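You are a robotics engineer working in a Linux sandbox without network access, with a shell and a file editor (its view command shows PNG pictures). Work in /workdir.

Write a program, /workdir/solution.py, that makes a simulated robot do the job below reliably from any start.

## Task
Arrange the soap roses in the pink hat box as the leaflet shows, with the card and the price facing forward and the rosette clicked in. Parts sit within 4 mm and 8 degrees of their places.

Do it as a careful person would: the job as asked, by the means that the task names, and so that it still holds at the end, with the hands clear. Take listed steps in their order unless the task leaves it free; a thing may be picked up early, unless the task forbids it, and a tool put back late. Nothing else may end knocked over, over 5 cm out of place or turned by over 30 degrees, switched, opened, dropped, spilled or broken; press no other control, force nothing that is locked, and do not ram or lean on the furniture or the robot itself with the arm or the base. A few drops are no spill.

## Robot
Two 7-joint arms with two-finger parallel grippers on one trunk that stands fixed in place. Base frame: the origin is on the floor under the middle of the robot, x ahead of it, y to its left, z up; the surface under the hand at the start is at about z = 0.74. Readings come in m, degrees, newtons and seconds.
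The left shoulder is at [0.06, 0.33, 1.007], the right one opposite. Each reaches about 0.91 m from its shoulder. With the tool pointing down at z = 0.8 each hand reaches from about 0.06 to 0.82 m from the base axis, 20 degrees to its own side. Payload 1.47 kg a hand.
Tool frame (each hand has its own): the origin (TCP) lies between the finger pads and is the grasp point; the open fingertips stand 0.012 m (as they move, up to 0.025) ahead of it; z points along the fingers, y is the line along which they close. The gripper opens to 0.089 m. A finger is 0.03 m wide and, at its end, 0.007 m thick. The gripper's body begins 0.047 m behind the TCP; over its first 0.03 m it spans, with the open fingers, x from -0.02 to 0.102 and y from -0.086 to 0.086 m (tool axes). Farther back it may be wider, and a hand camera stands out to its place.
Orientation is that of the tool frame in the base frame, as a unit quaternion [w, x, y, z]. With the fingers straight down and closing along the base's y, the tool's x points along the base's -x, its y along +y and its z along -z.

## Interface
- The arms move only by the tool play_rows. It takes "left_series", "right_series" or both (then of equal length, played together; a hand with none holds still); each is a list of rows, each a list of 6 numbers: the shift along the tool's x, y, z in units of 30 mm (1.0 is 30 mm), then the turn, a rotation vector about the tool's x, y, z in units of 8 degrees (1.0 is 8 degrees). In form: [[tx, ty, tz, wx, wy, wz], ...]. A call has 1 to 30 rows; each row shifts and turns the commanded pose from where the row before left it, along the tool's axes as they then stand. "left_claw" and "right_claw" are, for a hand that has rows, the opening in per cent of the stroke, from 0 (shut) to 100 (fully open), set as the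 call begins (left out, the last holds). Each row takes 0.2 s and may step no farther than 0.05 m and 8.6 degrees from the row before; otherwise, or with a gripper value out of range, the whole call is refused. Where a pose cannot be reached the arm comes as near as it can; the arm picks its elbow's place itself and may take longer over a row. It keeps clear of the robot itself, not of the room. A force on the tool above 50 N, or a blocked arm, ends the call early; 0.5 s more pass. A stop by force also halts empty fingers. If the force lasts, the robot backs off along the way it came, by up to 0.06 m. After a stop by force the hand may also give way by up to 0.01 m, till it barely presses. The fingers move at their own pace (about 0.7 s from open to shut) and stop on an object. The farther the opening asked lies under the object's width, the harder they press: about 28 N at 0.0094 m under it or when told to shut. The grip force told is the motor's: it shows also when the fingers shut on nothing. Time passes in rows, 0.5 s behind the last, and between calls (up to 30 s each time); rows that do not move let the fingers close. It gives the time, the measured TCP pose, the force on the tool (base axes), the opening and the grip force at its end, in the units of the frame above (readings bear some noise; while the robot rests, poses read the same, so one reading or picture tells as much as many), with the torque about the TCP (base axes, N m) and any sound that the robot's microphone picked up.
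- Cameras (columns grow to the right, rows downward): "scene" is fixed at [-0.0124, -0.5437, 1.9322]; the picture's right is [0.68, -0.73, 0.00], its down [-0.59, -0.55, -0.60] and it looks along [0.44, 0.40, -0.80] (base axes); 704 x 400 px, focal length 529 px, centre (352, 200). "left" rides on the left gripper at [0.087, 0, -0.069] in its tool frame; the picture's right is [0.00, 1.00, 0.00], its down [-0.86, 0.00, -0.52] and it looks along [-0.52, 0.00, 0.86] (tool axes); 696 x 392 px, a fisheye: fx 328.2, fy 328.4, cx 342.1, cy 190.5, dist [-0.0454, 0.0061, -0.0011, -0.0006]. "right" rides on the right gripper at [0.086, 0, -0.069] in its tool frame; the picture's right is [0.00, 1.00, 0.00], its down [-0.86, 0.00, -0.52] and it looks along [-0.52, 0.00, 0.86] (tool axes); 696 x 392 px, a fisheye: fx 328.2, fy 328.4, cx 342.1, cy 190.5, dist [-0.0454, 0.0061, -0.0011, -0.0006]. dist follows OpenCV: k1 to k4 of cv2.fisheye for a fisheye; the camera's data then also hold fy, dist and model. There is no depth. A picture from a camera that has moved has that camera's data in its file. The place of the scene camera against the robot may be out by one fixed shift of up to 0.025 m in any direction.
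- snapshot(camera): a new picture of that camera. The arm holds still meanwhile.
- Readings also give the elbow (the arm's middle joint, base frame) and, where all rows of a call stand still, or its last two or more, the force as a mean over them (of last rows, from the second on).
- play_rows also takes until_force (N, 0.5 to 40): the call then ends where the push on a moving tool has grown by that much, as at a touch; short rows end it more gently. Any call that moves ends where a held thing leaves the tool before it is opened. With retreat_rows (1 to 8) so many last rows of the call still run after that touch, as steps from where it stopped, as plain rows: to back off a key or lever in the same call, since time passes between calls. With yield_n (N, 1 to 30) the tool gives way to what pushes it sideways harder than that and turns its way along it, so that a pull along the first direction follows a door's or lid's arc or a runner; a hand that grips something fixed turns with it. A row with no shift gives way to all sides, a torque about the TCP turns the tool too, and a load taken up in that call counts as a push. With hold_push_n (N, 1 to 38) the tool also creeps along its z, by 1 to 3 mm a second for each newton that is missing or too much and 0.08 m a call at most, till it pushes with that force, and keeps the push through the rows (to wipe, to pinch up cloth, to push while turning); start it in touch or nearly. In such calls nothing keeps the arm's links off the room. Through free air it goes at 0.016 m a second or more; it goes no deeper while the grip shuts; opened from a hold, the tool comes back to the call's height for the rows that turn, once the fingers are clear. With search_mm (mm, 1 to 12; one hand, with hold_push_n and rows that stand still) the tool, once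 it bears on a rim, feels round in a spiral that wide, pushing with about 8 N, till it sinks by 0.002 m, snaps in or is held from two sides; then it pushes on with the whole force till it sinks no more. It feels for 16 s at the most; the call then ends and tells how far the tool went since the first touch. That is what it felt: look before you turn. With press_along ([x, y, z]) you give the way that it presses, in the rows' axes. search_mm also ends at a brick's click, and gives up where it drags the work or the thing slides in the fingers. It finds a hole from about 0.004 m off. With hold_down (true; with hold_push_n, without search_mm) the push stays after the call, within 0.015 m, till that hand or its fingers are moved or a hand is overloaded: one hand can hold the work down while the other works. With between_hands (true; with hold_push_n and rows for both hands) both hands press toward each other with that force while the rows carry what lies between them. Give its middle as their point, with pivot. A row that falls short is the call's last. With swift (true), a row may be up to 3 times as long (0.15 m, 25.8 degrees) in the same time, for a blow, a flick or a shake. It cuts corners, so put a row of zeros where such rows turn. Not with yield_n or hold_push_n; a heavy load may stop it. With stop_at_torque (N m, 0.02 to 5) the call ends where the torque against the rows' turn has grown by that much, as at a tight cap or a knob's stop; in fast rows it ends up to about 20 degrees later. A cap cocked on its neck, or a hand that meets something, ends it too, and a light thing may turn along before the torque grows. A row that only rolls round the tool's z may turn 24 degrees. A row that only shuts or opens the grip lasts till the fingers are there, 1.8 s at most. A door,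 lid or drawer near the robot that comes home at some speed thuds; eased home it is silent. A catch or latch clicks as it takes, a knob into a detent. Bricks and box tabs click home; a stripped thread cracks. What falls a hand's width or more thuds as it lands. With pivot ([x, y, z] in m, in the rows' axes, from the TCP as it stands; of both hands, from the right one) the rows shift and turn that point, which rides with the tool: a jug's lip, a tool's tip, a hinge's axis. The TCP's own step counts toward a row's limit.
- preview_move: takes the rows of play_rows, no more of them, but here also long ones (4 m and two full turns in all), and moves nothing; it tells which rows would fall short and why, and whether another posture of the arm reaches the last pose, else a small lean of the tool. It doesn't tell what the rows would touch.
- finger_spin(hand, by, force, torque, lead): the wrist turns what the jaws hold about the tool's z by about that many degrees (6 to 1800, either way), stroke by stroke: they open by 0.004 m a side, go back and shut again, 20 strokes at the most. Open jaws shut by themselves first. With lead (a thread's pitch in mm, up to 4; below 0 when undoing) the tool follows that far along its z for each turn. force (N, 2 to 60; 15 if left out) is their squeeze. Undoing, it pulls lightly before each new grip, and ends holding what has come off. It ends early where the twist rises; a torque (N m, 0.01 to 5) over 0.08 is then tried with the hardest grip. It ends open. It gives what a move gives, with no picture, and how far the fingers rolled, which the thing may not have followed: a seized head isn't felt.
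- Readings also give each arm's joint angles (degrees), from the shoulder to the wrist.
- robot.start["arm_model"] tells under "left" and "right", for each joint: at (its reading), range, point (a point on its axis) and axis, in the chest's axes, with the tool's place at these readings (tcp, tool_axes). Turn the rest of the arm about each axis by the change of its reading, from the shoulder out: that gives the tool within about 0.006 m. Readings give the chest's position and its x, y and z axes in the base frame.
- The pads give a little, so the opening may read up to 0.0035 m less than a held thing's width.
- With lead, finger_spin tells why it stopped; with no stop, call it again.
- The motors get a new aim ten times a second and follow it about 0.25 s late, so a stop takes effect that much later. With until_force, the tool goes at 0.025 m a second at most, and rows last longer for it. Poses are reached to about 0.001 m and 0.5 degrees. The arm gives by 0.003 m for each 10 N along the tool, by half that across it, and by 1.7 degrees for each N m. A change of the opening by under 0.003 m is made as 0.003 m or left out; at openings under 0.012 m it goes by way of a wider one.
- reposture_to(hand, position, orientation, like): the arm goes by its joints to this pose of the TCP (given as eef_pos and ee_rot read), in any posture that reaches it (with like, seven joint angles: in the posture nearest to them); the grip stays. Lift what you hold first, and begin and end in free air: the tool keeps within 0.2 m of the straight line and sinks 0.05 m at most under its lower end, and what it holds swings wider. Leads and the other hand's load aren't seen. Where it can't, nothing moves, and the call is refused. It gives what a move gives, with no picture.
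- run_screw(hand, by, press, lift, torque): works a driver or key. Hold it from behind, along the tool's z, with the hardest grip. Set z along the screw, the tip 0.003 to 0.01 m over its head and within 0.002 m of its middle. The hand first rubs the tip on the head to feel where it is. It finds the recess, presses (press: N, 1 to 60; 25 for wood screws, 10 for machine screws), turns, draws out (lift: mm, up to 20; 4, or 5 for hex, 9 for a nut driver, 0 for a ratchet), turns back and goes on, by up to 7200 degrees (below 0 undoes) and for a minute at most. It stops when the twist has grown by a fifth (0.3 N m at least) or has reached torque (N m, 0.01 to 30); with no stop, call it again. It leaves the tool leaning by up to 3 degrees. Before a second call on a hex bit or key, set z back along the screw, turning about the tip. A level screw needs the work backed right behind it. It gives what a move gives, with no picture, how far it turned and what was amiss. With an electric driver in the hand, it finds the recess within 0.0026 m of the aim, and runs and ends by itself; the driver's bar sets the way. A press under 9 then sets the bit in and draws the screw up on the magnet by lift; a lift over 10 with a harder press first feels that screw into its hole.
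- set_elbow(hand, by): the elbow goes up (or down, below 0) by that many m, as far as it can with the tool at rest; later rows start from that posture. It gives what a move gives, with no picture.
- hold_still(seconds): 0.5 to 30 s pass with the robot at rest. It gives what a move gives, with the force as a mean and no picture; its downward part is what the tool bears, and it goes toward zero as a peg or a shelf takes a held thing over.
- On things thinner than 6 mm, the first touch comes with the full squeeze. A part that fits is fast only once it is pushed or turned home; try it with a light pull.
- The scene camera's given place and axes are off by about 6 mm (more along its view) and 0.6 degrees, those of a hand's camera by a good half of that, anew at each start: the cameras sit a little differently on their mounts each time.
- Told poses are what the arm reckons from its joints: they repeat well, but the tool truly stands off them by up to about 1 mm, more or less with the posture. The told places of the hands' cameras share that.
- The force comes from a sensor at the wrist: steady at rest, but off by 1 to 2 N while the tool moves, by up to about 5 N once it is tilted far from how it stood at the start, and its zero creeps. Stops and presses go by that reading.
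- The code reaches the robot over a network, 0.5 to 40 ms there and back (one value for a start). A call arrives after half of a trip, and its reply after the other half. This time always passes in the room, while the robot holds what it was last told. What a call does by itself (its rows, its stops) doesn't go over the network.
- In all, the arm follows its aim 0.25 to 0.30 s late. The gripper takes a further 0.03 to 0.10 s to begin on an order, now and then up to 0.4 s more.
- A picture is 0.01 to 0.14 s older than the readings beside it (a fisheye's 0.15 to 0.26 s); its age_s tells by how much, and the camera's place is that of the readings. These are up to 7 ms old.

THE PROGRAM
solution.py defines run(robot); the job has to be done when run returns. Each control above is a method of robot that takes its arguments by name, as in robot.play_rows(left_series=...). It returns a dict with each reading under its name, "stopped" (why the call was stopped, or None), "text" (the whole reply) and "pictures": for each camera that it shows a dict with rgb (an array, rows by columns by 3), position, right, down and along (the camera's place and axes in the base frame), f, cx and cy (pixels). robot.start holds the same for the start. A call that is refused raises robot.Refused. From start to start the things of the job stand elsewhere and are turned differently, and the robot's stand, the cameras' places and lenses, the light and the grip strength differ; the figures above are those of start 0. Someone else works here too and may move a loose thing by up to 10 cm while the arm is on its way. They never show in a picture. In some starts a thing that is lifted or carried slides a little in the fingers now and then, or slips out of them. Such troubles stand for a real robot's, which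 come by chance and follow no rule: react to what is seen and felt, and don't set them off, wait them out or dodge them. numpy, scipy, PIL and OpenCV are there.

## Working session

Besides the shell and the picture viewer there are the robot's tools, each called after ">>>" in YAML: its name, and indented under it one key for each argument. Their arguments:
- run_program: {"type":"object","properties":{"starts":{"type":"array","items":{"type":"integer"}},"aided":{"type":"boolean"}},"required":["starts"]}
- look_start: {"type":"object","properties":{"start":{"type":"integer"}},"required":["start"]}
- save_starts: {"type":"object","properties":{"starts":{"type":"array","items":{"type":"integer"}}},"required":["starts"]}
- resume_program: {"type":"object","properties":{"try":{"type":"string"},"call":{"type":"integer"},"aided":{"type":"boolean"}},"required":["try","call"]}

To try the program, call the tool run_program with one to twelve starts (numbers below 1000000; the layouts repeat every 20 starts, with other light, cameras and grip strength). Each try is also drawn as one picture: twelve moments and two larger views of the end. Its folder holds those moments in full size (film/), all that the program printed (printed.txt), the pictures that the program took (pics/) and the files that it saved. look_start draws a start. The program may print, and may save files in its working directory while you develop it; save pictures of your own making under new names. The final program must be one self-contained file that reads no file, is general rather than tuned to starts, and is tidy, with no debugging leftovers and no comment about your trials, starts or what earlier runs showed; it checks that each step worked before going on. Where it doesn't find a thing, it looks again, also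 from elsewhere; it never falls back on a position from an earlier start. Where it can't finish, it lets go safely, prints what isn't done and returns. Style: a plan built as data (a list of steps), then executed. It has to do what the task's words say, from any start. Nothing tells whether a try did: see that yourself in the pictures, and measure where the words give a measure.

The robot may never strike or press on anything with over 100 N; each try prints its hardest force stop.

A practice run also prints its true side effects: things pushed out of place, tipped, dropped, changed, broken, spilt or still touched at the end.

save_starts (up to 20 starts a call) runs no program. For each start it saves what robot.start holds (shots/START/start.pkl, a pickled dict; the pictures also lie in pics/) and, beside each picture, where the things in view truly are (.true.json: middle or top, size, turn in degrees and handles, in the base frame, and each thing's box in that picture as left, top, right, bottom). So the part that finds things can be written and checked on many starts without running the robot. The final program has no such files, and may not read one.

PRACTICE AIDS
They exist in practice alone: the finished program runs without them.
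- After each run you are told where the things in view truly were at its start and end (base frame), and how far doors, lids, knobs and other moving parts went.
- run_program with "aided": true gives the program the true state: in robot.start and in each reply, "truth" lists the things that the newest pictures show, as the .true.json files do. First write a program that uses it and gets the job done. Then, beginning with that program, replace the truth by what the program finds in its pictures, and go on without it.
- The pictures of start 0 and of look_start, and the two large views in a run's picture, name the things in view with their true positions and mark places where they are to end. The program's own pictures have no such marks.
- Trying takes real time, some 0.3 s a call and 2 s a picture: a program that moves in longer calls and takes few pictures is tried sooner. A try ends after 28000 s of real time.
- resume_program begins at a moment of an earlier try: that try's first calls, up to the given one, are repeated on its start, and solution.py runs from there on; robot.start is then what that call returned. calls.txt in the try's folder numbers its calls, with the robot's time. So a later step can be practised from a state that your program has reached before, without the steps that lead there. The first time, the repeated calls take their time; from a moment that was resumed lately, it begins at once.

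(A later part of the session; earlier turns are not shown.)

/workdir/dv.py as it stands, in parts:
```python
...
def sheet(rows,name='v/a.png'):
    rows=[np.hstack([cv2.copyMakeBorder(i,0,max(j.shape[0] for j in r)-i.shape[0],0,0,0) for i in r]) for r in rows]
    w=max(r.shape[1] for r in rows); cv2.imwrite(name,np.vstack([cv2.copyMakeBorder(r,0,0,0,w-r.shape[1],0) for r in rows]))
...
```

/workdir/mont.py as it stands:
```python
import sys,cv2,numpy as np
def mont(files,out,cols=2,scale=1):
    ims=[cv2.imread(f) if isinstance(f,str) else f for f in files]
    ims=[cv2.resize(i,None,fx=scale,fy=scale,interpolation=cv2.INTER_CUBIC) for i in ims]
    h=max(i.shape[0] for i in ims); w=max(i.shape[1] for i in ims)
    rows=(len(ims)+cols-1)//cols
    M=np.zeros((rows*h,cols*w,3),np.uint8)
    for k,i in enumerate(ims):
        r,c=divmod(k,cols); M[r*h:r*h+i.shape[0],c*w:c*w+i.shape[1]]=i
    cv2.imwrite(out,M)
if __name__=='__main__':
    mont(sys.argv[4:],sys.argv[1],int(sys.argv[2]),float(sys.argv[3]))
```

```bash
cd /workdir; for s in 77 70 75 82 72 78; do echo == $s; grep -E "TRUTH|turned|feel|snap" runs/027_start$s/log.txt | cut -c1-140 | sed -n '2,30p'; grep -B3 -m1 "turn: the" runs/027_start$s/log.txt | cut -c1-150; done
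```

```text
== 77
[172 213s 207r]   feel True f [0.2 0.6 0.4] h 2.1
[190 231s 222r] TRUTH rosette not listed 16
[205 253s 245r]   stop: play_rows the force on the tool changed by as much snap [-0.1, 0.7, 1.4] [0.3, 0.1, -0.1]
[222 270s 262r] TRUTH rosette not listed 16
[238 290s 278r] turned 5 [-1.0, -1.0, 2.9] [-0.08, 0.04, -0.29]
[240 291s 282r] turned 10 [-1.1, -1.8, 2.7] [-0.09, 0.0, -0.26]
[242 293s 285r] turned 15 [-0.4, -1.5, 3.2] [-0.06, -0.02, -0.26]
[253 302s 293r] TRUTH rosette not listed 16
[327 404s 399r]   feel True f [-0.5  0.5 -0.1] h 4.7
[366 460s 460r]   feel True f [-0.3  0.4  1.2] h 1.3
[394 491s 483r] TRUTH rosette not listed 16
[404 499s 490r] TRUTH price not listed 16
[413 506s 497r] TRUTH greeting not listed 16
== 70
[241 311s 292r]   feel True f [0.4 0.6 0.4] h 3.3
[261 331s 308r] TRUTH rosette not listed 16
[277 352s 329r]   stop: play_rows the force on the tool changed by as much snap [0.1, 0.2, 0.2] [0.6, 0.2, 1.2]
[296 371s 347r] TRUTH rosette not listed 16
[588 702s 632r] TRUTH rosette not listed 16
[627 756s 691r]   feel True f [-0.3  0.5  3.2] h 1.9
[667 813s 748r]   feel True f [-0.8 -0.9  2.2] h -0.4
[697 848s 777r] TRUTH rosette not listed 16
[707 857s 786r] TRUTH price not listed 16
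[718 867s 796r] TRUTH greeting not listed 16
[296 371s 347r] TRUTH rosette not listed 16
[302 376s 352r]   fit fit_0302_8.jpg satin at [0.5127 0.0475 0.822 ] moved [0.  0.5 0.5] [-0.1 -0.2  0.6] match [[0.79, 0.89], [0.91, 0.94]] true-est 
[306 383s 356r]   claw right 0.024 0.0503
[308 385s 358r] !! turn: the fingers missed the rosette
== 75
[205 242s 232r]   feel False f [ 0.3  0.4 -0.4] h 22.4
[208 246s 236r]   feel False f [ 0.3  0.2 -0.1] h 21.5
[211 251s 242r]   feel False f [0.2 0.2 0. ] h 22.6
[214 255s 246r]   feel False f [ 0.2  0.2 -0.3] h 21.6
[217 261s 252r]   feel True f [0.7 0.6 0.3] h 1.9
[236 278s 266r] TRUTH rosette not listed 16
[252 298s 286r]   stop: play_rows the force on the tool changed by as much snap [-0.1, -0.1, -0.1] [-0.2, -0.7, 1.3]
[269 313s 300r] TRUTH rosette not listed 16
[561 638s 586r] TRUTH rosette not listed 16
[602 690s 638r]   feel True f [-0.1 -0.7  3.5] h 0.8
[644 750s 700r]   feel True f [0.1 0.6 2.9] h -2.6
[669 772s 722r] TRUTH rosette not listed 16
[679 782s 730r] TRUTH greeting not listed 16
[691 793s 739r] TRUTH price not listed 16
[269 313s 300r] TRUTH rosette not listed 16
[275 318s 305r]   fit fit_0275_7.jpg satin at [0.4913 0.0369 0.8238] moved [-0.6 -0.1 -1.5] [ 1.1 -2.   2.4] match [[0.77, 0.88], [0.96, 0.93]] true-e
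[279 325s 310r]   claw right 0.024 0.0504
[281 327s 311r] !! turn: the fingers missed the rosette
== 82
[180 225s 217r]   feel False f [ 0.6 -0.7 -0.9] h 22.0
[183 229s 221r]   feel False f [ 0.9 -0.8 -1.1] h 22.1
[186 233s 226r]   feel False f [ 0.8 -0.8 -0.5] h 22.2
[189 238s 231r]   feel False f [ 0.9 -0.5 -1. ] h 21.9
[192 243s 237r]   feel False f [ 1.  -0.6 -1. ] h 22.6
[195 247s 242r]   feel False f [ 0.9 -0.9 -0.9] h 21.5
[198 252s 247r]   feel False f [ 1.  -0.7 -1.2] h 22.2
[215 276s 272r]   feel True f [ 1.2 -0.5 -0.6] h 2.6
[232 290s 284r] TRUTH rosette not listed 16
[247 311s 306r]   stop: play_rows the force on the tool changed by as much snap [0.6, 0.3, 0.9] [0.1, -0.3, 0.1]
[264 327s 321r] TRUTH rosette not listed 16
[559 651s 608r] TRUTH rosette not listed 16
[599 700s 658r]   feel True f [1.1 0.6 0.7] h -0.2
[641 758s 714r]   feel True f [0.1 0.2 1.5] h -2.0
[665 781s 735r] TRUTH rosette not listed 16
[674 788s 742r] TRUTH greeting not listed 16
[685 797s 750r] TRUTH price not listed 16
[264 327s 321r] TRUTH rosette not listed 16
[273 336s 329r]   fit fit_0273_8.jpg satin at [0.4966 0.0113 0.8241] moved [-0.7  0.1 -2.1] [-0.7 -3.9  3. ] match [[0.76, 0.76], [0.95, 0.95]] true-e
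[278 344s 334r]   claw left 0.024 0.0505
[280 347s 336r] !! turn: the fingers missed the rosette
== 72
[236 294s 285r]   feel True f [ 0.3 -0.4  0.6] h 2.0
[257 314s 300r] TRUTH rosette not listed 16
[274 336s 320r]   stop: play_rows the force on the tool changed by as much snap [-0.4, 0.1, 1.4] [-0.1, 0.1, -0.1]
[295 356s 338r] TRUTH rosette not listed 16
[597 696s 636r] TRUTH rosette not listed 16
[641 755s 695r]   feel True f [-0.1 -0.8  1.9] h 1.6
[681 810s 759r]   feel True f [ 0.  -0.4  1. ] h 0.5
[712 845s 791r] TRUTH rosette not listed 16
[722 854s 800r] TRUTH greeting not listed 16
[732 863s 808r] TRUTH price not listed 16
[308 375s 352r]   slide left 4 to [0.5112 0.176  0.8425] short 5.1 ang 0.3
[309 376s 353r]   stop: play_rows the force on the tool changed by as much None [0.1, -0.2, 0.1] [-0.2, -0.1, -0.1]
[309 376s 353r]   slide left 4 to [0.5112 0.176  0.8425] short 3.8 ang 0.2
[310 377s 354r] !! turn: the fingers met something at the rosette
== 78
[262 292s 282r]   feel False f [0.2 0.2 0.5] h 22.3
[265 296s 286r]   feel False f [0.  0.2 0.5] h 21.9
[268 302s 292r]   feel False f [0.  0.1 0.3] h 22.0
[271 306s 296r]   feel False f [0.2 0.1 0.4] h 21.6
[274 312s 303r]   feel True f [0.8 0.5 0.4] h 3.1
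[293 330s 317r] TRUTH rosette not listed 16
[309 350s 337r]   stop: play_rows the force on the tool changed by as much snap [-0.4, 0.9, -0.5] [1.4, 0.6, 1.5]
[327 366s 352r] TRUTH rosette not listed 16
[620 695s 636r] TRUTH rosette not listed 16
[809 958s 920r]   feel True f [0.  0.6 1.8] h -0.7
[832 978s 942r] TRUTH rosette not listed 16
[842 987s 950r] TRUTH greeting not listed 16
[327 366s 352r] TRUTH rosette not listed 16
[334 373s 358r]   fit fit_0334_7.jpg satin at [0.5333 0.0108 0.822 ] moved [-0.3  0.1  0.1] [  0.3   2.5 -14.9] match [[0.73, 0.63], [0.91, 0.93]] tru
[338 380s 362r]   claw right 0.024 0.0503
[340 382s 364r] !! turn: the fingers missed the rosette
```

```bash
cd /workdir; for s in 77 70 75 82 72 78; do echo == $s; awk '/PLAN rosette/{f=1} /turn: |turned/{exit} f' runs/027_start$s/log.txt | grep -E "box \(|fit fit|feel True|snap|slide (left|right) (8|15|22)" | sed 's/true-est.*//; s/fit fit_//; s/s [0-9]*r\]/]/; s/the force on the tool changed by as much//' | tail -n +2 | cut -c1-150 | awk '/box \(/{b=b $3 $4 $5 $6 $7 $8 $9 $10 "  "; next} {if(b)print "     box",b; b=""; print}' | tail -14; done
```

```text
== 77
[146 173]   0146_2.jpg satin at [ 0.4489 -0.0779  0.9392] moved [ 1.6 -1.  -2.9] [ 1.2 -1.7  1.1] match [[0.72, 0.83], [0.89, 0.91]] 
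     box box(5,0)[-1.7-1.2-0.1]-0.89  box(7,0)[1.11.2-0.2]0.92  box(7,0)[1.40.90.1]0.79  
[169 205]   0169_3.jpg satin at [0.5372 0.0853 0.8904] moved [0.  1.  1.3] [0.  1.7 0. ] match [[0.9, 0.9], [0.89, 0.91]] 
[172 213]   feel True f [0.2 0.6 0.4] h 2.1
     box box(21,1)[-0.50.30.5]-0.84  
[181 222]   0181_4.jpg satin at [0.5368 0.0842 0.823 ] moved [-0.5 -2.2 -0.8] [0. 0. 0.] match [[0.94, 0.93]] 
[196 236]   0196_5.jpg satin at [0.5376 0.0866 0.8242] moved [-0.6  0.4 -2. ] [-2.  -2.4 -9.9] match [[0.79, 0.73], [0.91, 0.94]] 
     box box(6,0)[0.21.1-0.6]0.22  
[204 250]   slide left 8 to [0.5388 0.0867 0.8429] short 8.9 ang 0.3
[205 253]   stop: play_rows  snap [-0.1, 0.7, 1.4] [0.3, 0.1, -0.1]
[205 253]   slide left 15 to [0.5388 0.0867 0.8359] short 14.8 ang 0.3
     box box(22,0)[-2.50.60.2]1.74  
[213 261]   0213_6.jpg satin at [0.5322 0.0826 0.822 ] moved [-0.3 -2.4 -0.1] [ 0.  0. -0.] match [[0.89, 0.92]] 
[230 277]   0230_7.jpg satin at [0.5331 0.0853 0.8222] moved [-0.6  0.5 -0.3] [  1.9   1.  -14.5] match [[0.84, 0.93], [0.92, 0.95]] 
== 70
[215 268]   0215_3.jpg satin at [0.4505 0.0792 0.9369] moved [ 2.4 -0.6  1.9] [-0.1  2.7 -1.5] match [[0.45, 0.92], [0.87, 0.92]] 
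     box box(3,0)[-0.50.91.1]0.17  box(6,0)[0.1-0.60.2]-0.22  box(3,0)[-0.2-0.40.9]0.30  
[238 302]   0238_4.jpg satin at [0.5175 0.0496 0.8939] moved [-2.8  1.6 -3.2] [ 0.2 -4.5 -3.1] match [[0.76, 0.54], [0.86, 0.68]] 
[241 311]   feel True f [0.4 0.6 0.4] h 3.3
     box box(16,0)[0.1-0.30.]  
[250 320]   0250_5.jpg satin at [0.5151 0.0474 0.8235] moved [-0.5 -0.5 -1.4] [0. 0. 0.] match [[0.98, 0.97]] 
[269 338]   0269_6.jpg satin at [0.5146 0.0479 0.8237] moved [-0.1 -0.  -1.7] [-1.7  1.1 -2.4] match [[0.78, 0.91], [0.92, 0.94]] 
     box box(7,0)[-0.20.3-0.1]0.05  
[276 349]   slide right 8 to [0.5163 0.0483 0.8432] short 9.1 ang 0.2
[277 352]   stop: play_rows  snap [0.1, 0.2, 0.2] [0.6, 0.2, 1.2]
[277 352]   slide right 15 to [0.5163 0.0483 0.8362] short 15.0 ang 0.3
     box box(16,0)[-1.3-0.40.6]0.38  
[285 361]   0285_7.jpg satin at [0.5136 0.0474 0.8234] moved [-0.9  0.3 -0.9] [ 0.  0. -0.] match [[0.98, 0.97]] 
[302 376]   0302_8.jpg satin at [0.5127 0.0475 0.822 ] moved [0.  0.5 0.5] [-0.1 -0.2  0.6] match [[0.79, 0.89], [0.91, 0.94]] 
== 75
[180 206]   0180_2.jpg satin at [0.4493 0.0767 0.9377] moved [ 3.9  0.6 -0.8] [-0.4 -0.4 -1.1] match [[0.64, 0.92], [0.91, 0.91]] 
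     box box(3,0)[-0.71.7-0.3]0.22  box(5,0)[-0.4-1.20.7]-0.45  box(8,0)[-0.6-1.-0.1]-0.47  
[202 235]   0202_3.jpg satin at [0.4943 0.0366 0.8926] moved [-0.  -2.2 -0.7] [ 0.3 -1.1  4. ] match [[0.77, 0.86], [0.85, 0.9]] 
[217 261]   feel True f [0.7 0.6 0.3] h 1.9
     box box(18,0)[-0.2-1.0.4]0.18  
[226 270]   0226_4.jpg satin at [0.4921 0.0359 0.8239] moved [ 1.4 -2.5 -1.7] [0. 0. 0.] match [[0.97, 0.96]] 
[244 285]   0244_5.jpg satin at [0.4926 0.038  0.8257] moved [ 0.9 -0.4 -3.5] [-2.5 -0.9 -5.9] match [[0.8, 0.91], [0.91, 0.95]] 
     box box(7,0)[0.40.5-0.3]0.08  
[251 295]   slide right 8 to [0.4958 0.0388 0.8432] short 9.5 ang 0.3
[252 298]   stop: play_rows  snap [-0.1, -0.1, -0.1] [-0.2, -0.7, 1.3]
[252 298]   slide right 15 to [0.4958 0.0388 0.8362] short 15.2 ang 0.3
     box box(18,0)[-2.4-0.0.4]1.02  
[260 306]   0260_6.jpg satin at [0.4911 0.038  0.8239] moved [-0.4  1.  -1.6] [ 0.  0. -0.] match [[0.98, 0.98]] 
[275 318]   0275_7.jpg satin at [0.4913 0.0369 0.8238] moved [-0.6 -0.1 -1.5] [ 1.1 -2.   2.4] match [[0.77, 0.88], [0.96, 0.93]] 
== 82
[177 218]   0177_3.jpg satin at [0.499  0.0096 0.8917] moved [ 2.7 -2.8  0.4] [-0.8  3.5  5.4] match [[0.92, 0.85], [0.92, 0.91]] 
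     box box(3,0)[-0.60.2-0.2]0.11  box(6,0)[0.0.50.5]0.10  box(12,0)[0.20.8-0.2]0.33  
[212 268]   0212_4.jpg satin at [0.5018 0.014  0.8948] moved [-0.6  2.  -2.7] [ 0.4 -3.5 -5.5] match [[0.95, 0.95], [0.93, 0.98]] 
[215 276]   feel True f [ 1.2 -0.5 -0.6] h 2.6
     box box(20,0)[-1.90.30.2]0.38  
[223 283]   0223_5.jpg satin at [0.4991 0.0101 0.8234] moved [-0.6 -1.7 -1.4] [ 0.  0. -0.] match [[0.98, 0.96]] 
[239 297]   0239_6.jpg satin at [0.4992 0.0117 0.8251] moved [-0.9 -0.1 -3.1] [-1.6 -5.  -3.4] match [[0.82, 0.75], [0.94, 0.95]] 
     box box(6,0)[0.20.-0.2]-0.01  
[246 308]   slide left 8 to [0.5006 0.0119 0.843 ] short 9.1 ang 0.2
[247 311]   stop: play_rows  snap [0.6, 0.3, 0.9] [0.1, -0.3, 0.1]
[247 311]   slide left 15 to [0.5006 0.0119 0.836 ] short 15.1 ang 0.1
     box box(18,0)[-2.30.80.3]0.75  
[254 316]   0254_7.jpg satin at [0.4959 0.0113 0.8235] moved [-0.1  0.2 -1.4] [ 0.  0. -0.] match [[0.98, 0.97]] 
[273 336]   0273_8.jpg satin at [0.4966 0.0113 0.8241] moved [-0.7  0.1 -2.1] [-0.7 -3.9  3. ] match [[0.76, 0.76], [0.95, 0.95]] 
== 72
[212 254]   0212_2.jpg satin at [ 0.4512 -0.0793  0.9413] moved [-0.9  1.2 -1.1] [ 0.4 -1.8 -0.3] match [[0.67, 0.84], [0.89, 0.89]] 
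     box box(5,0)[-0.10.9-0.5]0.10  box(7,0)[-1.-0.30.4]-0.25  box(9,0)[-1.3-0.9-0.3]-0.34  
[233 285]   0233_3.jpg satin at [0.5343 0.1618 0.8921] moved [-0.4 -0.7  0. ] [-0.7 -0.2  1.6] match [[0.92, 0.88], [0.93, 0.91]] 
[236 294]   feel True f [ 0.3 -0.4  0.6] h 2.0
     box box(19,0)[0.6-0.1-0.8]-0.95  
[246 304]   0246_4.jpg satin at [0.5328 0.1609 0.8224] moved [ 1.2 -4.8 -1.2] [ 0.  0. -0.] match [[0.88, 0.87]] 
[265 321]   0265_5.jpg satin at [0.5342 0.1648 0.8262] moved [ 2.  -0.8 -5.1] [ -0.8  -2.2 -19.5] match [[0.55, 0.93], [0.87, 0.96]] 
     box box(7,0)[-0.30.80.4]0.38  
[273 334]   slide left 8 to [0.5372 0.1638 0.8428] short 8.8 ang 0.4
[274 336]   stop: play_rows  snap [-0.4, 0.1, 1.4] [-0.1, 0.1, -0.1]
[274 336]   slide left 15 to [0.5372 0.1638 0.8358] short 14.6 ang 0.2
     box box(20,0)[-1.20.1-0.4]0.69  
[284 346]   0284_6.jpg satin at [0.5315 0.1603 0.821 ] moved [-0.3 -4.1  0.1] [ 0.  0. -0.] match [[0.85, 0.92]] 
[304 367]   0304_7.jpg satin at [0.5334 0.1642 0.8221] moved [-0.1  0.2 -1.1] [  0.    0.2 -19.9] match [[0.32, 0.86], [0.83, 0.96]] 
== 78
[222 234]   0222_1.jpg satin at [ 0.3753 -0.3668  0.7735] moved [-0.2  0.2 -0.2] [ 0.4 -0.7 -0.2] match [[0.96, 0.86, 0.94], [0.94, 0.9, 0.93]] 
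[237 254]   0237_2.jpg satin at [0.4507 0.0777 0.9383] moved [ 2.3 -0.7 -0.9] [-0.  7.  1.] match [[0.23, 0.93], [0.86, 0.94]] 
     box box(6,0)[-0.60.71.2]0.04  box(5,0)[-0.20.0.2]-0.16  box(5,0)[-0.30.10.1]-0.12  
[259 285]   0259_3.jpg satin at [0.5399 0.0097 0.8912] moved [-1.2 -2.3 -0.8] [-0.1 -5.2  3.2] match [[0.82, 0.88], [0.86, 0.9]] 
[274 312]   feel True f [0.8 0.5 0.4] h 3.1
     box box(19,0)[-1.-0.20.]-0.37  
[283 321]   0283_4.jpg satin at [0.5377 0.0072 0.8231] moved [-1.1 -5.5 -1.2] [ 0.  0. -0.] match [[0.88, 0.9]] 
[301 337]   0301_5.jpg satin at [0.5379 0.0129 0.8244] moved [-0.6  0.3 -2.5] [ -1.6   1.6 -22. ] match [[0.8, 0.91], [0.92, 0.95]] 
     box box(7,0)[0.20.3-0.1]0.23  
[309 350]   stop: play_rows  snap [-0.4, 0.9, -0.5] [1.4, 0.6, 1.5]
[309 350]   slide right 8 to [0.5392 0.0124 0.8431] short 8.6 ang 0.2
     box box(19,0)[-3.20.40.3]1.27  
[317 358]   0317_6.jpg satin at [0.5332 0.0074 0.8231] moved [-0.6 -3.4 -1. ] [ 0.  0. -0.] match [[0.93, 0.95]] 
[334 373]   0334_7.jpg satin at [0.5333 0.0108 0.822 ] moved [-0.3  0.1  0.1] [  0.3   2.5 -14.9] match [[0.73, 0.63], [0.91, 0.93]] 
```

```bash
cd /workdir
python - <<'E'
import cv2
from dv import sheet
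f=['75/fit_0202_3','82/fit_0177_3','82/fit_0212_4','78/fit_0259_3','70/fit_0238_4','72/fit_0233_3']
im=[cv2.resize(cv2.imread(f'runs/027_start{n}.jpg'),None,fx=1.25,fy=1.25) for n in f]
sheet([im[:3],im[3:]])
E
```

```text
(no output)
```

View /workdir/v/a.png

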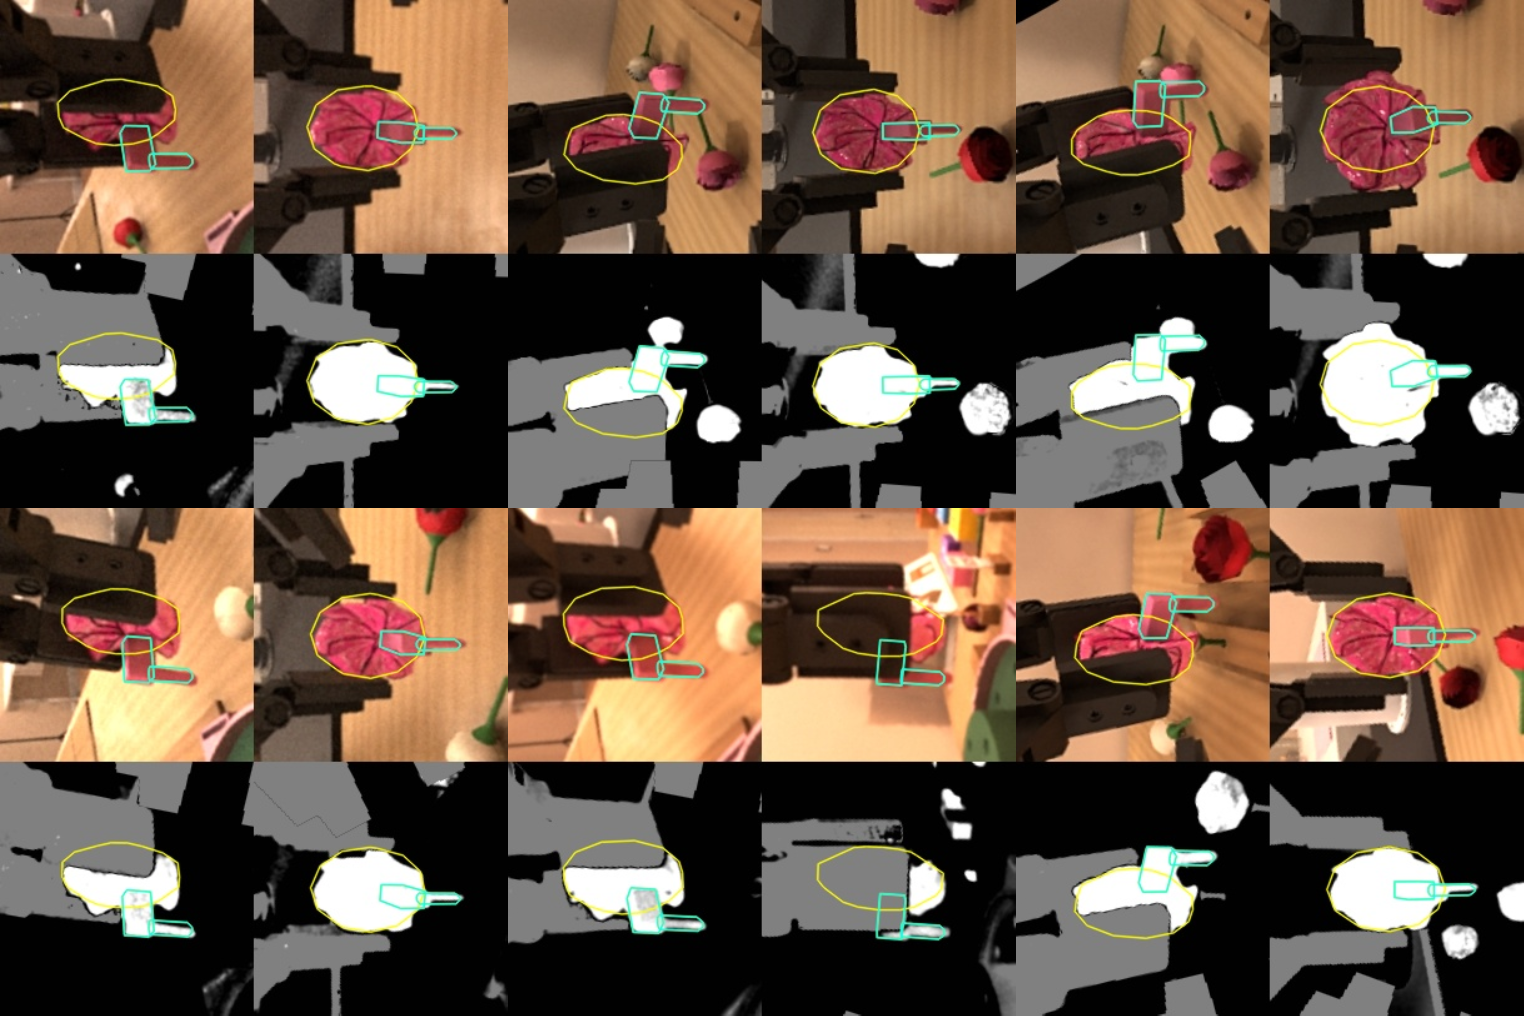

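```bash
cd /workdir; for s in 82 75 78; do echo == $s; awk '/PLAN rosette/{f=1} /feel True/{print; exit} f' runs/027_start$s/log.txt | grep -E "box \(|stop|slide|feel True|claw" | sed 's/s [0-9]*r\]/]/; s/the force on the tool changed by as much//' | cut -c1-130 | tail -n 26 | head -${N:-24}; done; for s in 70 72 73 75 76 77 78 79 80 82; do awk '/PLAN rosette/{f=1} /PLAN price/{exit} f' runs/026_start$s/log.txt | grep -c "feel False"; done | tr '\n' ' '
```

```text
== 82
[114 138]   feel True f [-1.4  0.   2.8] h 6.8
== 75
[143 162]   feel True f [ 0.  -0.2  1.9] h 7.5
== 78
[114 136]   feel True f [ 0.9 -0.1  2.8] h 5.2
0 2 0 4 0 0 0 0 0 0 
```

```bash
cd /workdir; ls; wc -l src/*
```

```text
a.txt
b.txt
ba.py
cal.pkl
dbg1.py
dbg2.py
dbg3.py
dbg4.py
dev
dv.py
ed.py
fake.py
lg.sh
mk.py
mont.py
pics
runs
shots
solution.py
src
src_v23
src_v26
start0
t1.py
t10.py
t11.py
t12.py
t13.py
t14.py
t2.py
t3.py
t4.py
t5.py
t6.py
t7.py
t8.py
t9.py
tools.py
tr.py
v
x005.pkl
  168 src/10_geo.py
   33 src/15_const.py
  124 src/17_things.py
  127 src/20_pic.py
  104 src/25_fit.py
  171 src/30_find.py
  115 src/32_loose.py
   51 src/40_scene.py
  322 src/50_arm.py
  115 src/60_grips.py
  559 src/70_job.py
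   64 src/90_plan.py
 1953 total
```

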